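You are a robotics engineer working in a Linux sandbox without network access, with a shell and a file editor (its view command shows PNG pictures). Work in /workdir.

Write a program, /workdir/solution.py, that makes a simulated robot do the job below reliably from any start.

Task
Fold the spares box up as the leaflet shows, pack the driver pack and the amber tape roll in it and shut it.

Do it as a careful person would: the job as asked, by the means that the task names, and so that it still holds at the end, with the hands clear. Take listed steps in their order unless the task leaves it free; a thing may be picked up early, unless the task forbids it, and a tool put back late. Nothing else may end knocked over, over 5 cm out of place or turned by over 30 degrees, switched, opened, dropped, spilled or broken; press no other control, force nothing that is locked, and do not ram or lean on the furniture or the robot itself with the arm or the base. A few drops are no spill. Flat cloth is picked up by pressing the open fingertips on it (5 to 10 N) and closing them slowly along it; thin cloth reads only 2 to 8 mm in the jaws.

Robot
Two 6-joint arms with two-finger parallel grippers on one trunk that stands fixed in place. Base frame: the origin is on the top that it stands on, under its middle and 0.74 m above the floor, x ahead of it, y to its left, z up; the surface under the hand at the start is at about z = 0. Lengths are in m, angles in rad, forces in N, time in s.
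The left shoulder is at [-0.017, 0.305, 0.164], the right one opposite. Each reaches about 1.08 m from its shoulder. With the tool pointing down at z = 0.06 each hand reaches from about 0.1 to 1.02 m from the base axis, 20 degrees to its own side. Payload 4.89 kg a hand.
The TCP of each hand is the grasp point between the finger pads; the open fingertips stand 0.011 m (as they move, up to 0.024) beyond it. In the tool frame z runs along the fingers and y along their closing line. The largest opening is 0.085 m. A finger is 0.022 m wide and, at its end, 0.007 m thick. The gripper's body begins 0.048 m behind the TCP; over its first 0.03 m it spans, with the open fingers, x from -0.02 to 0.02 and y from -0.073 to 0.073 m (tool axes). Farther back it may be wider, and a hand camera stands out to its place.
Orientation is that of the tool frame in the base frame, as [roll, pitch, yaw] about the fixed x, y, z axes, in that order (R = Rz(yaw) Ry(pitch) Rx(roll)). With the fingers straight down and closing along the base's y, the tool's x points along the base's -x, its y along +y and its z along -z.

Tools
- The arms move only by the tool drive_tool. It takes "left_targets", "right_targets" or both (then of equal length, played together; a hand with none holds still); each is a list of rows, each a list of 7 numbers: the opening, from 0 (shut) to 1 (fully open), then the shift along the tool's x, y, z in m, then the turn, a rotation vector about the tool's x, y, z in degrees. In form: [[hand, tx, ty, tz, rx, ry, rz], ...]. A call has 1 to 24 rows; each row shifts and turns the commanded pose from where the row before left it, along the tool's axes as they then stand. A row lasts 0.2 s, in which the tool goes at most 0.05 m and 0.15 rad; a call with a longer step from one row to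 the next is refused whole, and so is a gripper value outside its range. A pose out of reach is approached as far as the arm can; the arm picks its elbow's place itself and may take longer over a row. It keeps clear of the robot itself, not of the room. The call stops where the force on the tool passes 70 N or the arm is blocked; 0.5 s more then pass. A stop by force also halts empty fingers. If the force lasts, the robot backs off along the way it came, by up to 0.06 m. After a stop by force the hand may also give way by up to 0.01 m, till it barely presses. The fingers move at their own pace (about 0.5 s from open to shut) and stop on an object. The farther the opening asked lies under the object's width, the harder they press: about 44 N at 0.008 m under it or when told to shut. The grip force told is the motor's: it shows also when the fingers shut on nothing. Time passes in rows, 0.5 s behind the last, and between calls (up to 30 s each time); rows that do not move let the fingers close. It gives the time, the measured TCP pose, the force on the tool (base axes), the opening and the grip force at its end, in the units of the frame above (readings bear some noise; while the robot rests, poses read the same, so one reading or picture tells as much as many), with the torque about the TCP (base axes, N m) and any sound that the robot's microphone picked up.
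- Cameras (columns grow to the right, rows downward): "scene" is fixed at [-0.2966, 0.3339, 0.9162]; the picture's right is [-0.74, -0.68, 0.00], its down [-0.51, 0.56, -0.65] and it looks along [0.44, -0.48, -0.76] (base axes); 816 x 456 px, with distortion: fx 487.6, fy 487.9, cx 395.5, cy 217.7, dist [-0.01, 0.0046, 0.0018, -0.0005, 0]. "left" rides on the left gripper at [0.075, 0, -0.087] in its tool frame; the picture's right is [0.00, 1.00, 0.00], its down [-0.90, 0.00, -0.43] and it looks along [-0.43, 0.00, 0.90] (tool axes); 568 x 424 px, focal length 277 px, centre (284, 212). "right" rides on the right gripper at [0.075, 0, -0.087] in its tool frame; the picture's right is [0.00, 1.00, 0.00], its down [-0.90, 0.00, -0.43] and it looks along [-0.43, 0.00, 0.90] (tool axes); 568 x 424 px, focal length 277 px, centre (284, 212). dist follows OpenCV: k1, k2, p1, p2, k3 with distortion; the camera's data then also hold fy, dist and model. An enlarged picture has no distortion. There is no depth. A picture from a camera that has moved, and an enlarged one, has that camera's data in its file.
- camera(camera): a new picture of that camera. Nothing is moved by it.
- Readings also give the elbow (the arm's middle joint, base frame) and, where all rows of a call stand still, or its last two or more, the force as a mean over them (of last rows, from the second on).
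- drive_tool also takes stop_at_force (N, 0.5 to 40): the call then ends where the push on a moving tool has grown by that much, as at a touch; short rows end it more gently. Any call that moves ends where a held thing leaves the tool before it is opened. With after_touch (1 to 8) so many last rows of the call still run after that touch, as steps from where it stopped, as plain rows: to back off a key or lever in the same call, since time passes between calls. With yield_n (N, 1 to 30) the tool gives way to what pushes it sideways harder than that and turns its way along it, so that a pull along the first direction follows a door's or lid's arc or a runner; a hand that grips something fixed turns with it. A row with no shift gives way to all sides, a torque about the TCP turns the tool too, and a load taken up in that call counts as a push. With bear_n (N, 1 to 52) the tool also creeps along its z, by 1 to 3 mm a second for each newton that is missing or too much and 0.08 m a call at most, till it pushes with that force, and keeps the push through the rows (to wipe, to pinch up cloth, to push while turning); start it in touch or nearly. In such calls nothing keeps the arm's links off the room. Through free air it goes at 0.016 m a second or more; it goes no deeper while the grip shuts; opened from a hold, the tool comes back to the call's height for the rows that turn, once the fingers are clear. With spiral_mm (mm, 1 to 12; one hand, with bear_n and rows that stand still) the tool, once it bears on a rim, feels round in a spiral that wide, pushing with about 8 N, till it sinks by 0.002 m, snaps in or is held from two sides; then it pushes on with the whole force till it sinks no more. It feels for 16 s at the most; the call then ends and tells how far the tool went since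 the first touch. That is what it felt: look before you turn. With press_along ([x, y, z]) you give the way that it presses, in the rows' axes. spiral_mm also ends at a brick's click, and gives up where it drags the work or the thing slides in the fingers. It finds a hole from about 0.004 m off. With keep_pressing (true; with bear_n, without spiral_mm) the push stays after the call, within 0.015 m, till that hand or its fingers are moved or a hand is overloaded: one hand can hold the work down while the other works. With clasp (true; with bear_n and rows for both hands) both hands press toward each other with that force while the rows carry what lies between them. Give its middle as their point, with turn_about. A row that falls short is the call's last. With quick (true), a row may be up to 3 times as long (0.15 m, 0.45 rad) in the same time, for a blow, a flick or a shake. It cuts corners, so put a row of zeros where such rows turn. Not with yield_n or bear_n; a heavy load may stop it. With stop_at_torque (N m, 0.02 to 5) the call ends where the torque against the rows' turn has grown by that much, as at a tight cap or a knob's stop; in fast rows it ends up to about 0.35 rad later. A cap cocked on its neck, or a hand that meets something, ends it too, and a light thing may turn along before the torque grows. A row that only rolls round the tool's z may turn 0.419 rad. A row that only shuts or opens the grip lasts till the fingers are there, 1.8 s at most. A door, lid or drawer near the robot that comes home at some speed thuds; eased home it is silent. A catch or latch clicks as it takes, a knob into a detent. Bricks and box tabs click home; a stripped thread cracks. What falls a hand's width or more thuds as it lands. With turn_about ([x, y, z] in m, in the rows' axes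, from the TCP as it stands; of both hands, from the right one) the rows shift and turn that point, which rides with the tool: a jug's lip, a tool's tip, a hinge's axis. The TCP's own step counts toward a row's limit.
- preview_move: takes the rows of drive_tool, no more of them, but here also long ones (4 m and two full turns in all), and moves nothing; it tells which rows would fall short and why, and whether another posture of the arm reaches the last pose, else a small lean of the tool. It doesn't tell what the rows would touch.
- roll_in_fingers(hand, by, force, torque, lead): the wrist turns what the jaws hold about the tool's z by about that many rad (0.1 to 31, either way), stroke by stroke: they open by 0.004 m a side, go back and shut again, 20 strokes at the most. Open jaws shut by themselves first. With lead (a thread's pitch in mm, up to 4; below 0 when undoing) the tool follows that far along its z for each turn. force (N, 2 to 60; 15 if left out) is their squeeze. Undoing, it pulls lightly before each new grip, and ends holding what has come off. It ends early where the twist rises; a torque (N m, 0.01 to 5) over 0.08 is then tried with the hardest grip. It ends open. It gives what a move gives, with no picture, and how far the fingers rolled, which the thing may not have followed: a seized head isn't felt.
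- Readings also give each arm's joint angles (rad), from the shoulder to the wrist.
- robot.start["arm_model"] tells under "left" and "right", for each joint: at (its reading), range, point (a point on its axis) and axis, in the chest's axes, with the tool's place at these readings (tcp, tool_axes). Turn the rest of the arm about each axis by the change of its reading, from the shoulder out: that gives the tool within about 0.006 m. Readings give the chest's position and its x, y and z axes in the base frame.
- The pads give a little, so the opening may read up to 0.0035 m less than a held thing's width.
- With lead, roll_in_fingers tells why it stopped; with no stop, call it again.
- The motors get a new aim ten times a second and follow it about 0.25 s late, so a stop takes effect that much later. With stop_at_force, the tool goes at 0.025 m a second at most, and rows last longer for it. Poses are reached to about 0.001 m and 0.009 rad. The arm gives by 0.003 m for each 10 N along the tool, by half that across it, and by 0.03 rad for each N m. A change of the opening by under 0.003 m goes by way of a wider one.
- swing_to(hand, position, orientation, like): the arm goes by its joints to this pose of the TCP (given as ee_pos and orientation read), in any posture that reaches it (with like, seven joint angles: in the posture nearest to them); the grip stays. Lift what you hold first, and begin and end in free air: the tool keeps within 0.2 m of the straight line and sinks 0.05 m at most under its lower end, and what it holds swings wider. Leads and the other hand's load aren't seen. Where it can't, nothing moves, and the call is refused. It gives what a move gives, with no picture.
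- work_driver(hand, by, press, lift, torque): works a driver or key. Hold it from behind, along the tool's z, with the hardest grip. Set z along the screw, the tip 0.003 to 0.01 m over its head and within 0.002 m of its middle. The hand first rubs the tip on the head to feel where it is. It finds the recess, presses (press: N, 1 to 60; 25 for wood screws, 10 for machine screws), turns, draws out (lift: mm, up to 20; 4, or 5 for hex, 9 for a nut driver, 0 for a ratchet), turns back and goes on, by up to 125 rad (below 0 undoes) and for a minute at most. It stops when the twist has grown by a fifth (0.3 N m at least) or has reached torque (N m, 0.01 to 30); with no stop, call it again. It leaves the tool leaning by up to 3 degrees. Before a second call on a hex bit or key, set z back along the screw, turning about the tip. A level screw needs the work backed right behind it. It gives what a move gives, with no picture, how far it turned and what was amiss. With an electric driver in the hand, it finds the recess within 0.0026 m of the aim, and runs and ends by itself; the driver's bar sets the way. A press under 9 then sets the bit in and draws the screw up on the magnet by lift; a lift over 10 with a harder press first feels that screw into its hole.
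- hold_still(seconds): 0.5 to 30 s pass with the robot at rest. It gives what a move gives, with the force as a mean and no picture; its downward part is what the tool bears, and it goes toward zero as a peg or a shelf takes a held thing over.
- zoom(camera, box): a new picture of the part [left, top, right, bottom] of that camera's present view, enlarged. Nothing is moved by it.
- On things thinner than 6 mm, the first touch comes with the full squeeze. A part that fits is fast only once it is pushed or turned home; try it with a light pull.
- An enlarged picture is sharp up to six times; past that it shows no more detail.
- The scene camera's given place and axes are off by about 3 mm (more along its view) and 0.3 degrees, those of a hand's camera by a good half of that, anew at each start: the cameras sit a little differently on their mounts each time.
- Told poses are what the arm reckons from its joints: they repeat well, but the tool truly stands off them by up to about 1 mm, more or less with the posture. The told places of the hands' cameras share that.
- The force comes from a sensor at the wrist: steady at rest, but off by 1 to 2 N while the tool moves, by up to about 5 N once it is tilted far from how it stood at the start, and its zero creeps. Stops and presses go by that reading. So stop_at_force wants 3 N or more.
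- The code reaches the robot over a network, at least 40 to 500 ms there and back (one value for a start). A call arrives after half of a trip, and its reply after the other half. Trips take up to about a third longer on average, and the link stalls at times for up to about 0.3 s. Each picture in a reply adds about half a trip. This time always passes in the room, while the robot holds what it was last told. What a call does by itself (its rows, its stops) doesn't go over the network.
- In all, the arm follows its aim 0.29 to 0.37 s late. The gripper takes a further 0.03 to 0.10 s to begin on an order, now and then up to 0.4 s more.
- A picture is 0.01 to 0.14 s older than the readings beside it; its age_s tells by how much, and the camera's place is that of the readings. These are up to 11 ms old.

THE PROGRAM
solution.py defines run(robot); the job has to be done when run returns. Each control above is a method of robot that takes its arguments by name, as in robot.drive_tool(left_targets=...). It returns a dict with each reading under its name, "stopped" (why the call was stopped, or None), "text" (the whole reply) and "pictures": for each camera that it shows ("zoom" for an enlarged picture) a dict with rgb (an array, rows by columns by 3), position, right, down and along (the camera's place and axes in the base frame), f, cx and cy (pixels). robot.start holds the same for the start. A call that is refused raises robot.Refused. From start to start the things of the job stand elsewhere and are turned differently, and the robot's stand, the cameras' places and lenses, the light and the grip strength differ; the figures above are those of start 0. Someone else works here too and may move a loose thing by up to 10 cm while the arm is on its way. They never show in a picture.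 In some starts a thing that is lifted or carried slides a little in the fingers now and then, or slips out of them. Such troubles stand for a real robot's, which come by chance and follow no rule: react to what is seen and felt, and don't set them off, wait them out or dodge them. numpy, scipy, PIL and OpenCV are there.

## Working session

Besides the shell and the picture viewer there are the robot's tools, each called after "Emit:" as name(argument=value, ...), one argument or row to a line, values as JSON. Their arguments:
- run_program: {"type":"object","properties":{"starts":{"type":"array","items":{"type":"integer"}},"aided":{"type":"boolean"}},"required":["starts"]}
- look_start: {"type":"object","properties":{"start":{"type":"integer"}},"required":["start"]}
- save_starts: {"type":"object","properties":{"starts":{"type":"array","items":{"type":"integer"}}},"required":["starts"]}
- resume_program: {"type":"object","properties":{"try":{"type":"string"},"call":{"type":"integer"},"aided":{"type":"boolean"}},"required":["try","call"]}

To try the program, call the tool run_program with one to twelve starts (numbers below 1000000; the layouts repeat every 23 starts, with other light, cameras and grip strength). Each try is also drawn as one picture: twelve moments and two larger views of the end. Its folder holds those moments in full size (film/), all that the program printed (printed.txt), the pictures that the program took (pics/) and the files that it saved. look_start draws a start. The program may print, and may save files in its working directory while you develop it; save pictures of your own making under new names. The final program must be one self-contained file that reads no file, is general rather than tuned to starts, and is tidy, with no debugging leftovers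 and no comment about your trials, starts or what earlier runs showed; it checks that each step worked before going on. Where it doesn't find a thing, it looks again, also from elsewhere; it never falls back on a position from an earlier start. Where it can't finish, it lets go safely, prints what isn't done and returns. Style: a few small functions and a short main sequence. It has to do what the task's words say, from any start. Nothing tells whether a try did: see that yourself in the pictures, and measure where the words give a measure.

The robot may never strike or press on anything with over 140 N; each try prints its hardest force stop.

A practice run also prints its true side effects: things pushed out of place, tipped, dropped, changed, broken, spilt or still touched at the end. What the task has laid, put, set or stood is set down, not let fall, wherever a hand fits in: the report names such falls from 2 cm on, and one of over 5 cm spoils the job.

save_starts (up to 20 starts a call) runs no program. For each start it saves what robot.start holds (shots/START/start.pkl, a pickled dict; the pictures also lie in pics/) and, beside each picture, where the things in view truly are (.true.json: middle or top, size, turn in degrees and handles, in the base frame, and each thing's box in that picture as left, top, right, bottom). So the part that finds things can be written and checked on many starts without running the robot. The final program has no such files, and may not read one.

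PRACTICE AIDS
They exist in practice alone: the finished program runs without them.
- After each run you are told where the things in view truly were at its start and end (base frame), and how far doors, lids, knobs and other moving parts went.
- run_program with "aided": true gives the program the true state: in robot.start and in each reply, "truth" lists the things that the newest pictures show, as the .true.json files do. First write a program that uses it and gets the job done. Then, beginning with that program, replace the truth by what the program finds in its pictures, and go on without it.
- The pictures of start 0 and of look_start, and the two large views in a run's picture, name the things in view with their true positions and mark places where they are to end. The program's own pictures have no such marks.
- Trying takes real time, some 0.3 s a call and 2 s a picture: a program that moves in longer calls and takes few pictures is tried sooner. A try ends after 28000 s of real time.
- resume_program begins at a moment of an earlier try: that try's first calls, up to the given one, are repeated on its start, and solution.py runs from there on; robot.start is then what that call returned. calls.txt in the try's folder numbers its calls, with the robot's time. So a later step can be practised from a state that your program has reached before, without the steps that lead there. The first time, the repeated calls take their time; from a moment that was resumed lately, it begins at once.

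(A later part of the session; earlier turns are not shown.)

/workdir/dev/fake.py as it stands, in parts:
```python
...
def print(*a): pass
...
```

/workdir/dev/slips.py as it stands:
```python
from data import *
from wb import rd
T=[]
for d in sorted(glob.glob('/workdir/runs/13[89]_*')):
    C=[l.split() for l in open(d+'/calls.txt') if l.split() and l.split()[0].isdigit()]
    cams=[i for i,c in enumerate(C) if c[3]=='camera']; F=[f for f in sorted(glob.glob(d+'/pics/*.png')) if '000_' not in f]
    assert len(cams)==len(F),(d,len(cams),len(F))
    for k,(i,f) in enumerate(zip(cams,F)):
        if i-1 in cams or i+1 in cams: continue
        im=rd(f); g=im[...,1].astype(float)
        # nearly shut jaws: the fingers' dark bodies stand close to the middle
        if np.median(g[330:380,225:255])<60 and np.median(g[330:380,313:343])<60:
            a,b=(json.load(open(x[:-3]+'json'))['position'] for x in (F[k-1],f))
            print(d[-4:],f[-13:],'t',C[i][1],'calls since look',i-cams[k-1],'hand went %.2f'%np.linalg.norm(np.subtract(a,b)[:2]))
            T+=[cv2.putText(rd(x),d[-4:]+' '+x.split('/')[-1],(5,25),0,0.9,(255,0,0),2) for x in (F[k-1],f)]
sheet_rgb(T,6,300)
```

View /workdir/tmp/ends_139.png

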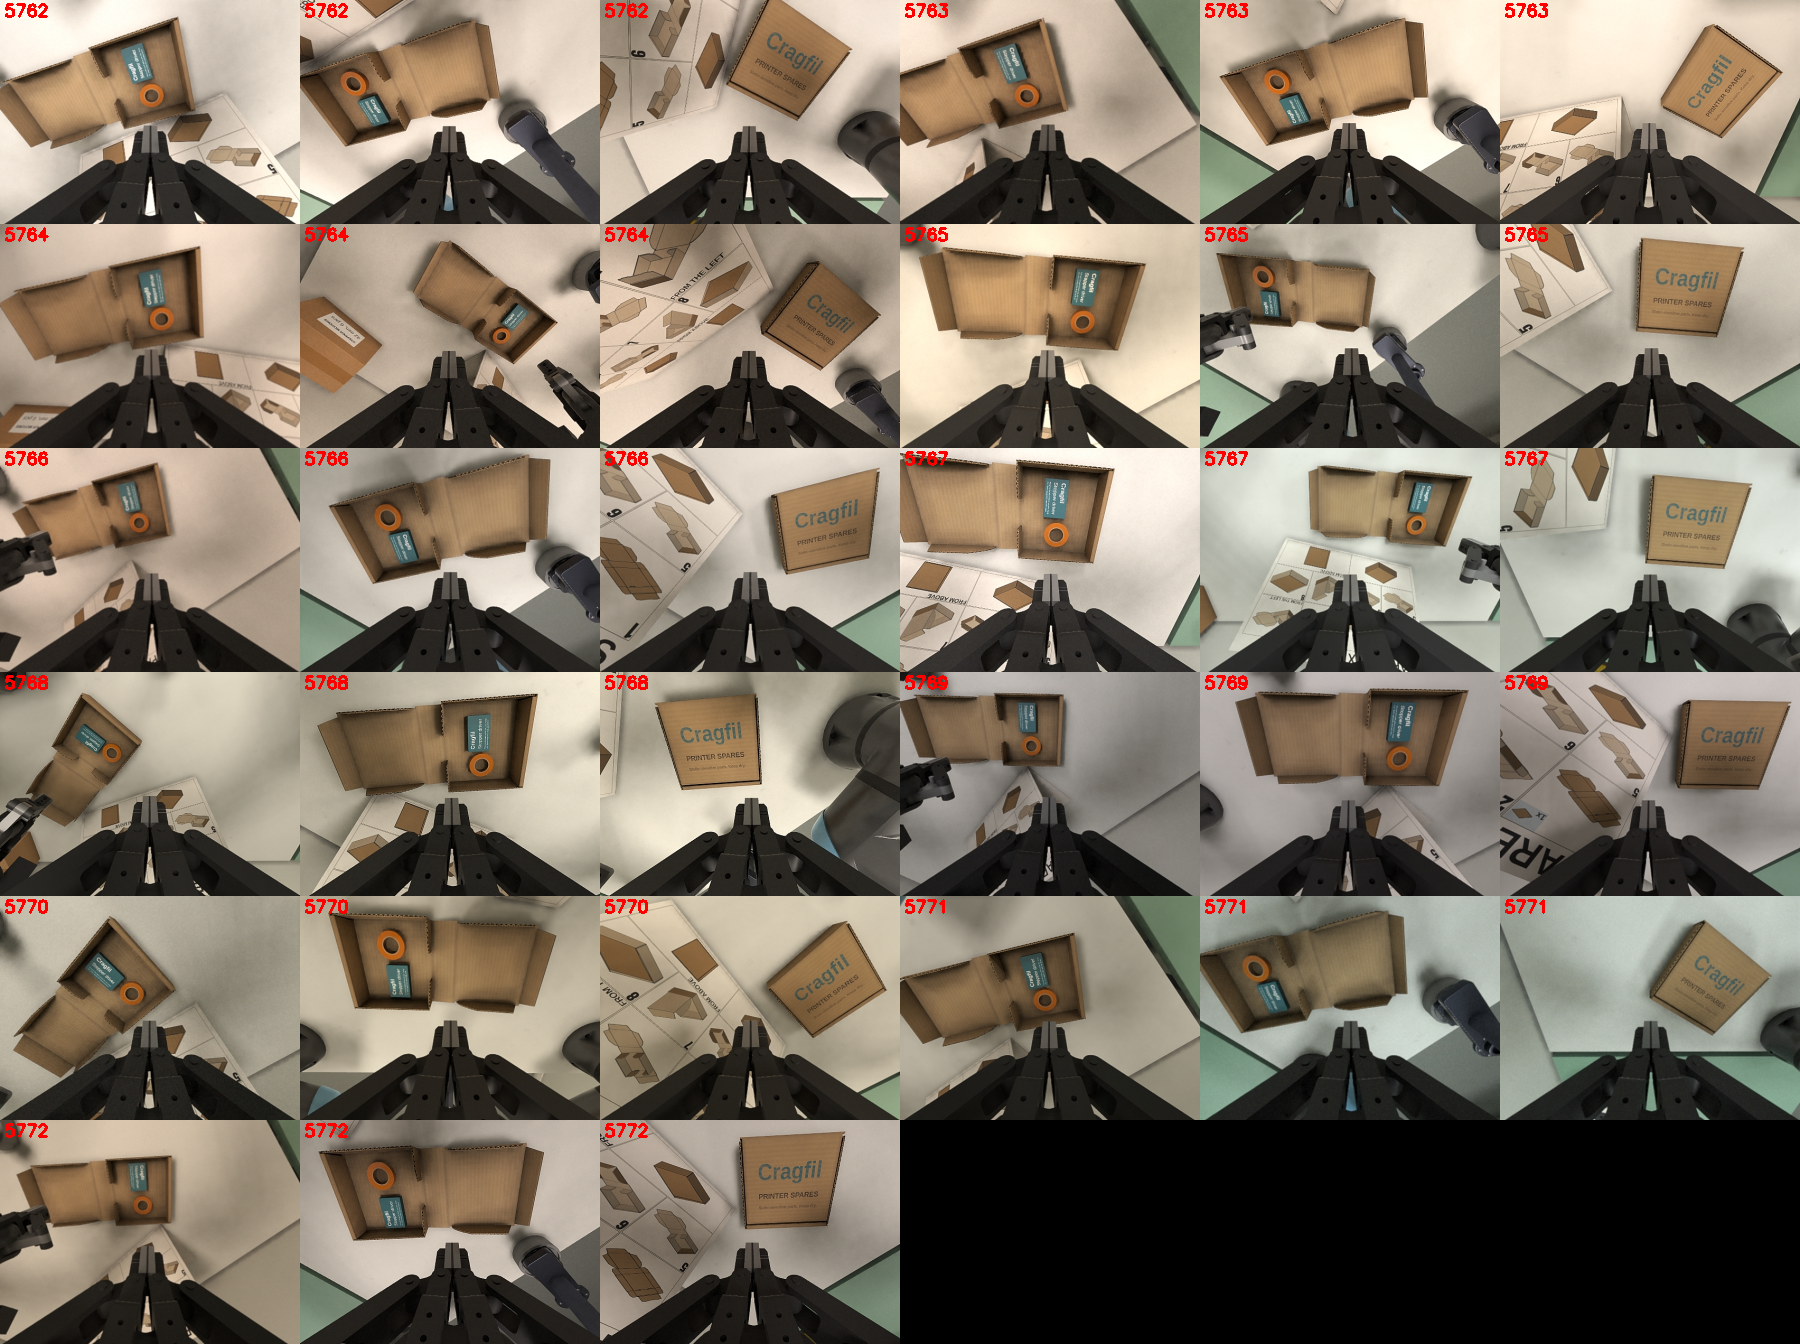

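View /workdir/tmp/a.png

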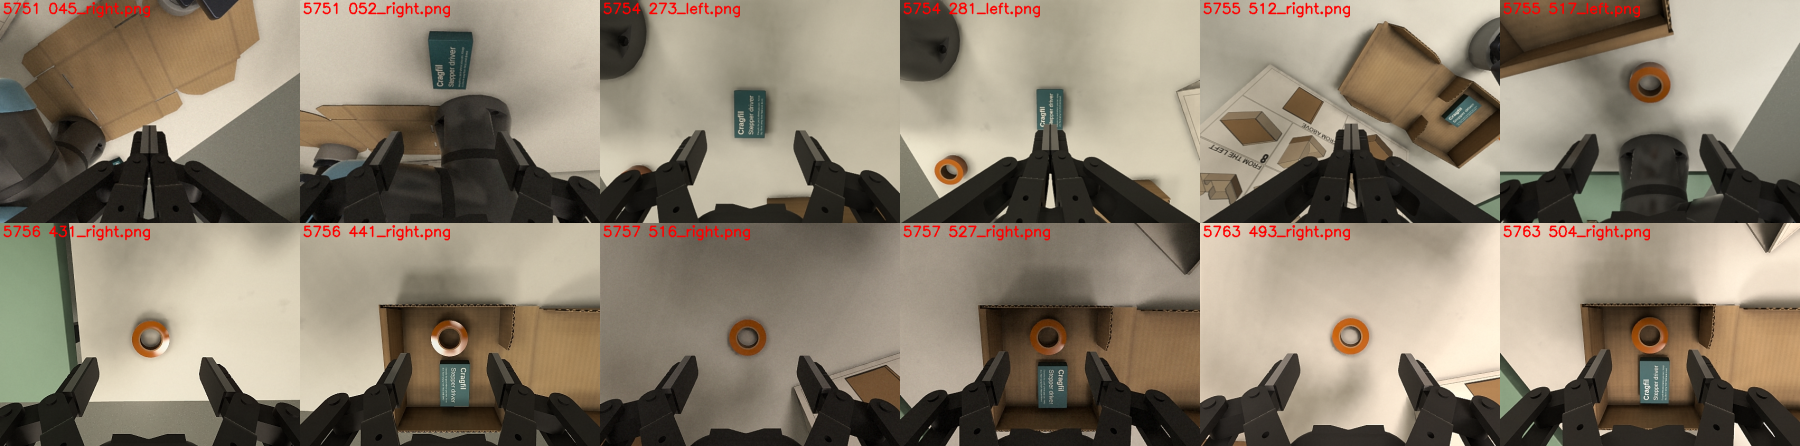

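```bash
cd /workdir/dev && sed -i 's/np.median(g\[330:380,225:255\])<60 and np.median(g\[330:380,313:343\])<60/np.median(g[262:290,258:272])<62 and np.median(g[262:290,296:310])<62 and np.median(g[335:350,175:205])<62/' slips.py && python slips.py
```

```text
5753 /474_left.png t 898.0 calls since look 10 hand went 0.12
5754 /281_left.png t 573.1 calls since look 8 hand went 0.00
5768 /449_left.png t 889.5 calls since look 11 hand went 0.43
```

View /workdir/tmp/a.png

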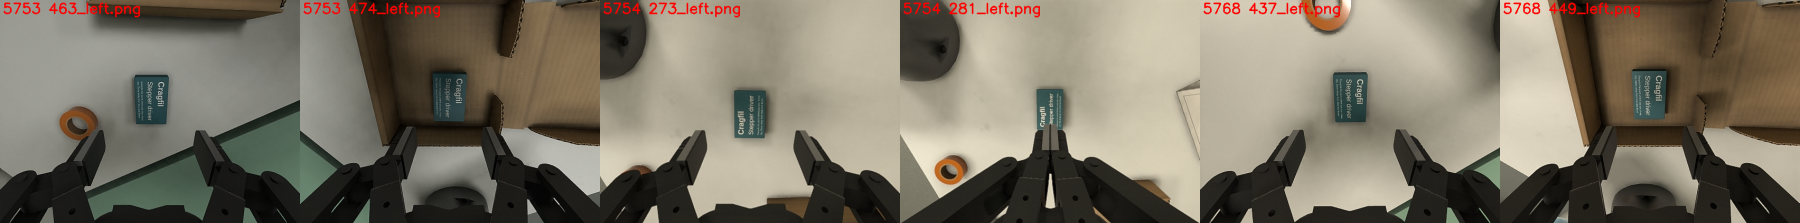

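```bash
cd /workdir && python - <<'EOF'
import glob,cv2,numpy as np
T=[]
for d in sorted(glob.glob('/workdir/runs/13[89]_*')):
    C=[l.split() for l in open(d+'/calls.txt') if l.split() and l.split()[0].isdigit()]
    cams=[i for i,c in enumerate(C) if c[3]=='camera']; F=[f for f in sorted(glob.glob(d+'/pics/*.png')) if '000_' not in f]
    for i,f in zip(cams,F):
        if i-1 in cams or i+1 in cams: continue
        T.append(cv2.putText(cv2.resize(cv2.imread(f)[90:370,124:444],(112,98),interpolation=cv2.INTER_AREA),d[-2:]+':'+f.split('/')[-1][:3],(2,11),0,0.4,(0,0,255),1))
print(len(T)); n=16
while len(T)%n: T.append(0*T[0])
cv2.imwrite('tmp/singles.png',np.vstack([np.hstack(T[i:i+n]) for i in range(0,len(T),n)]))
EOF
```

```text
174
```

View /workdir/tmp/singles.png

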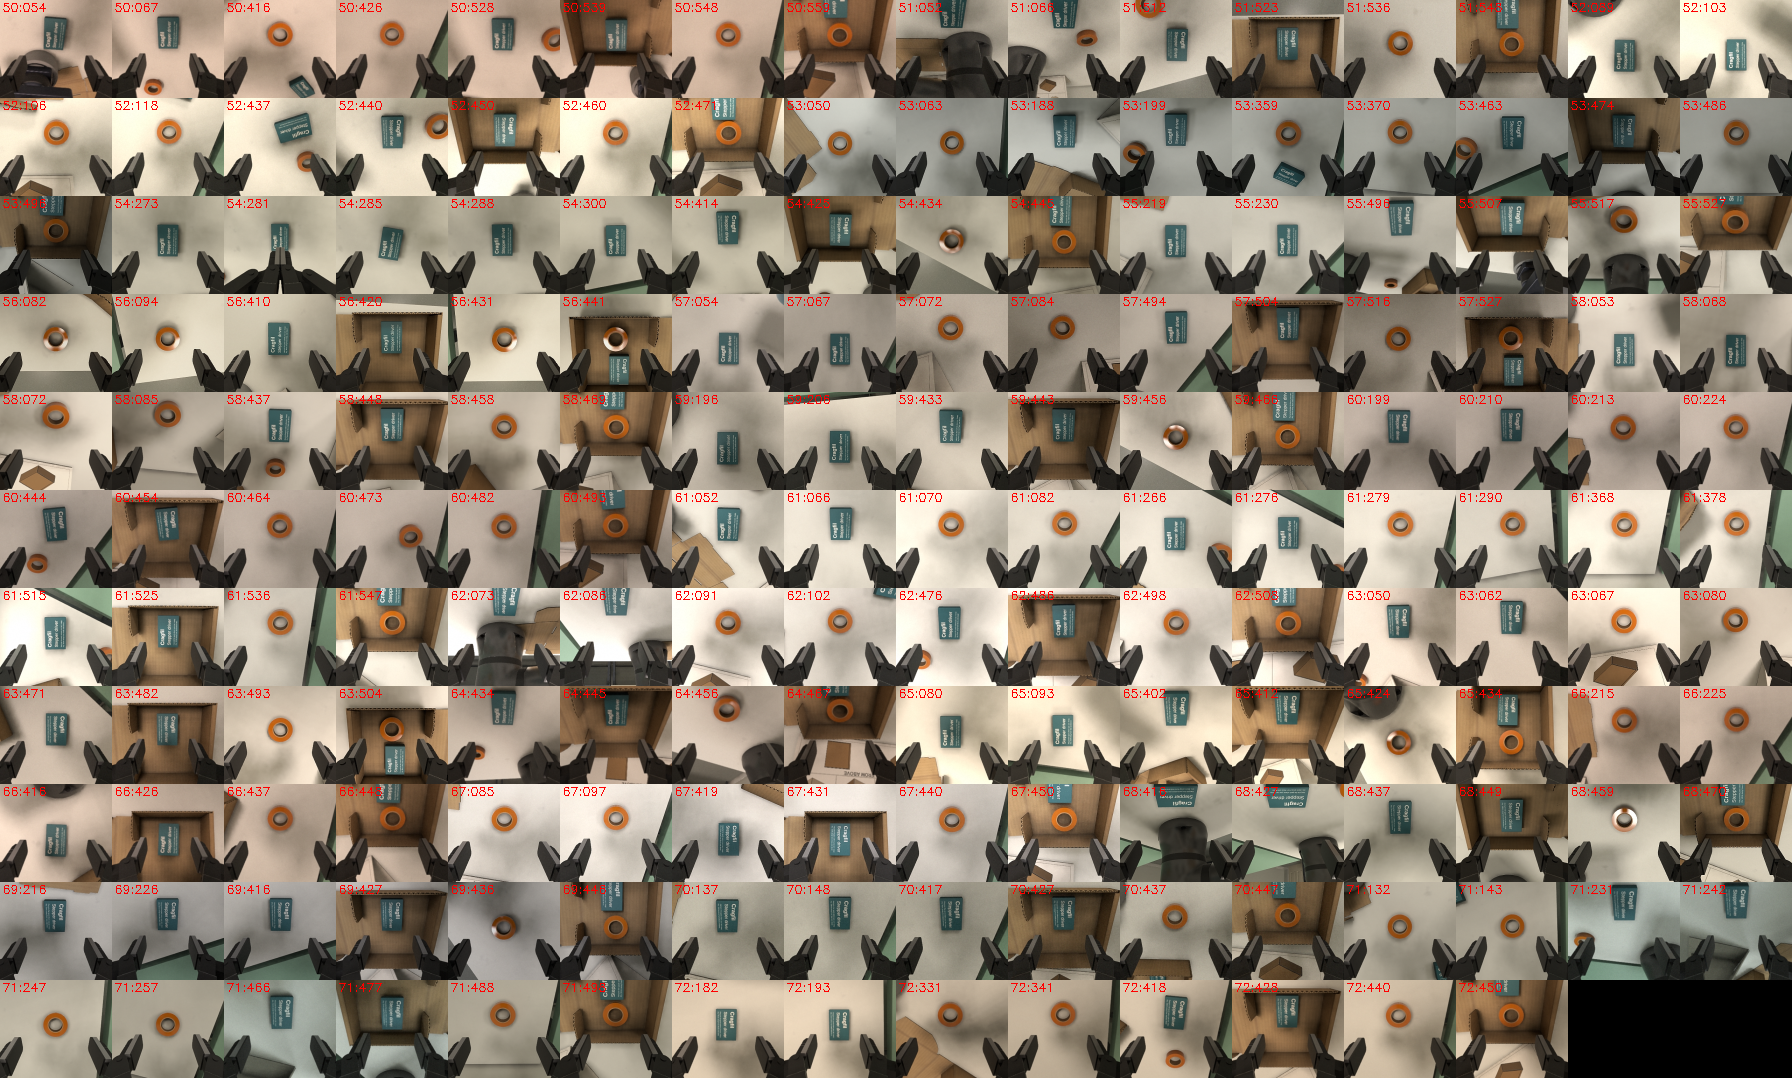

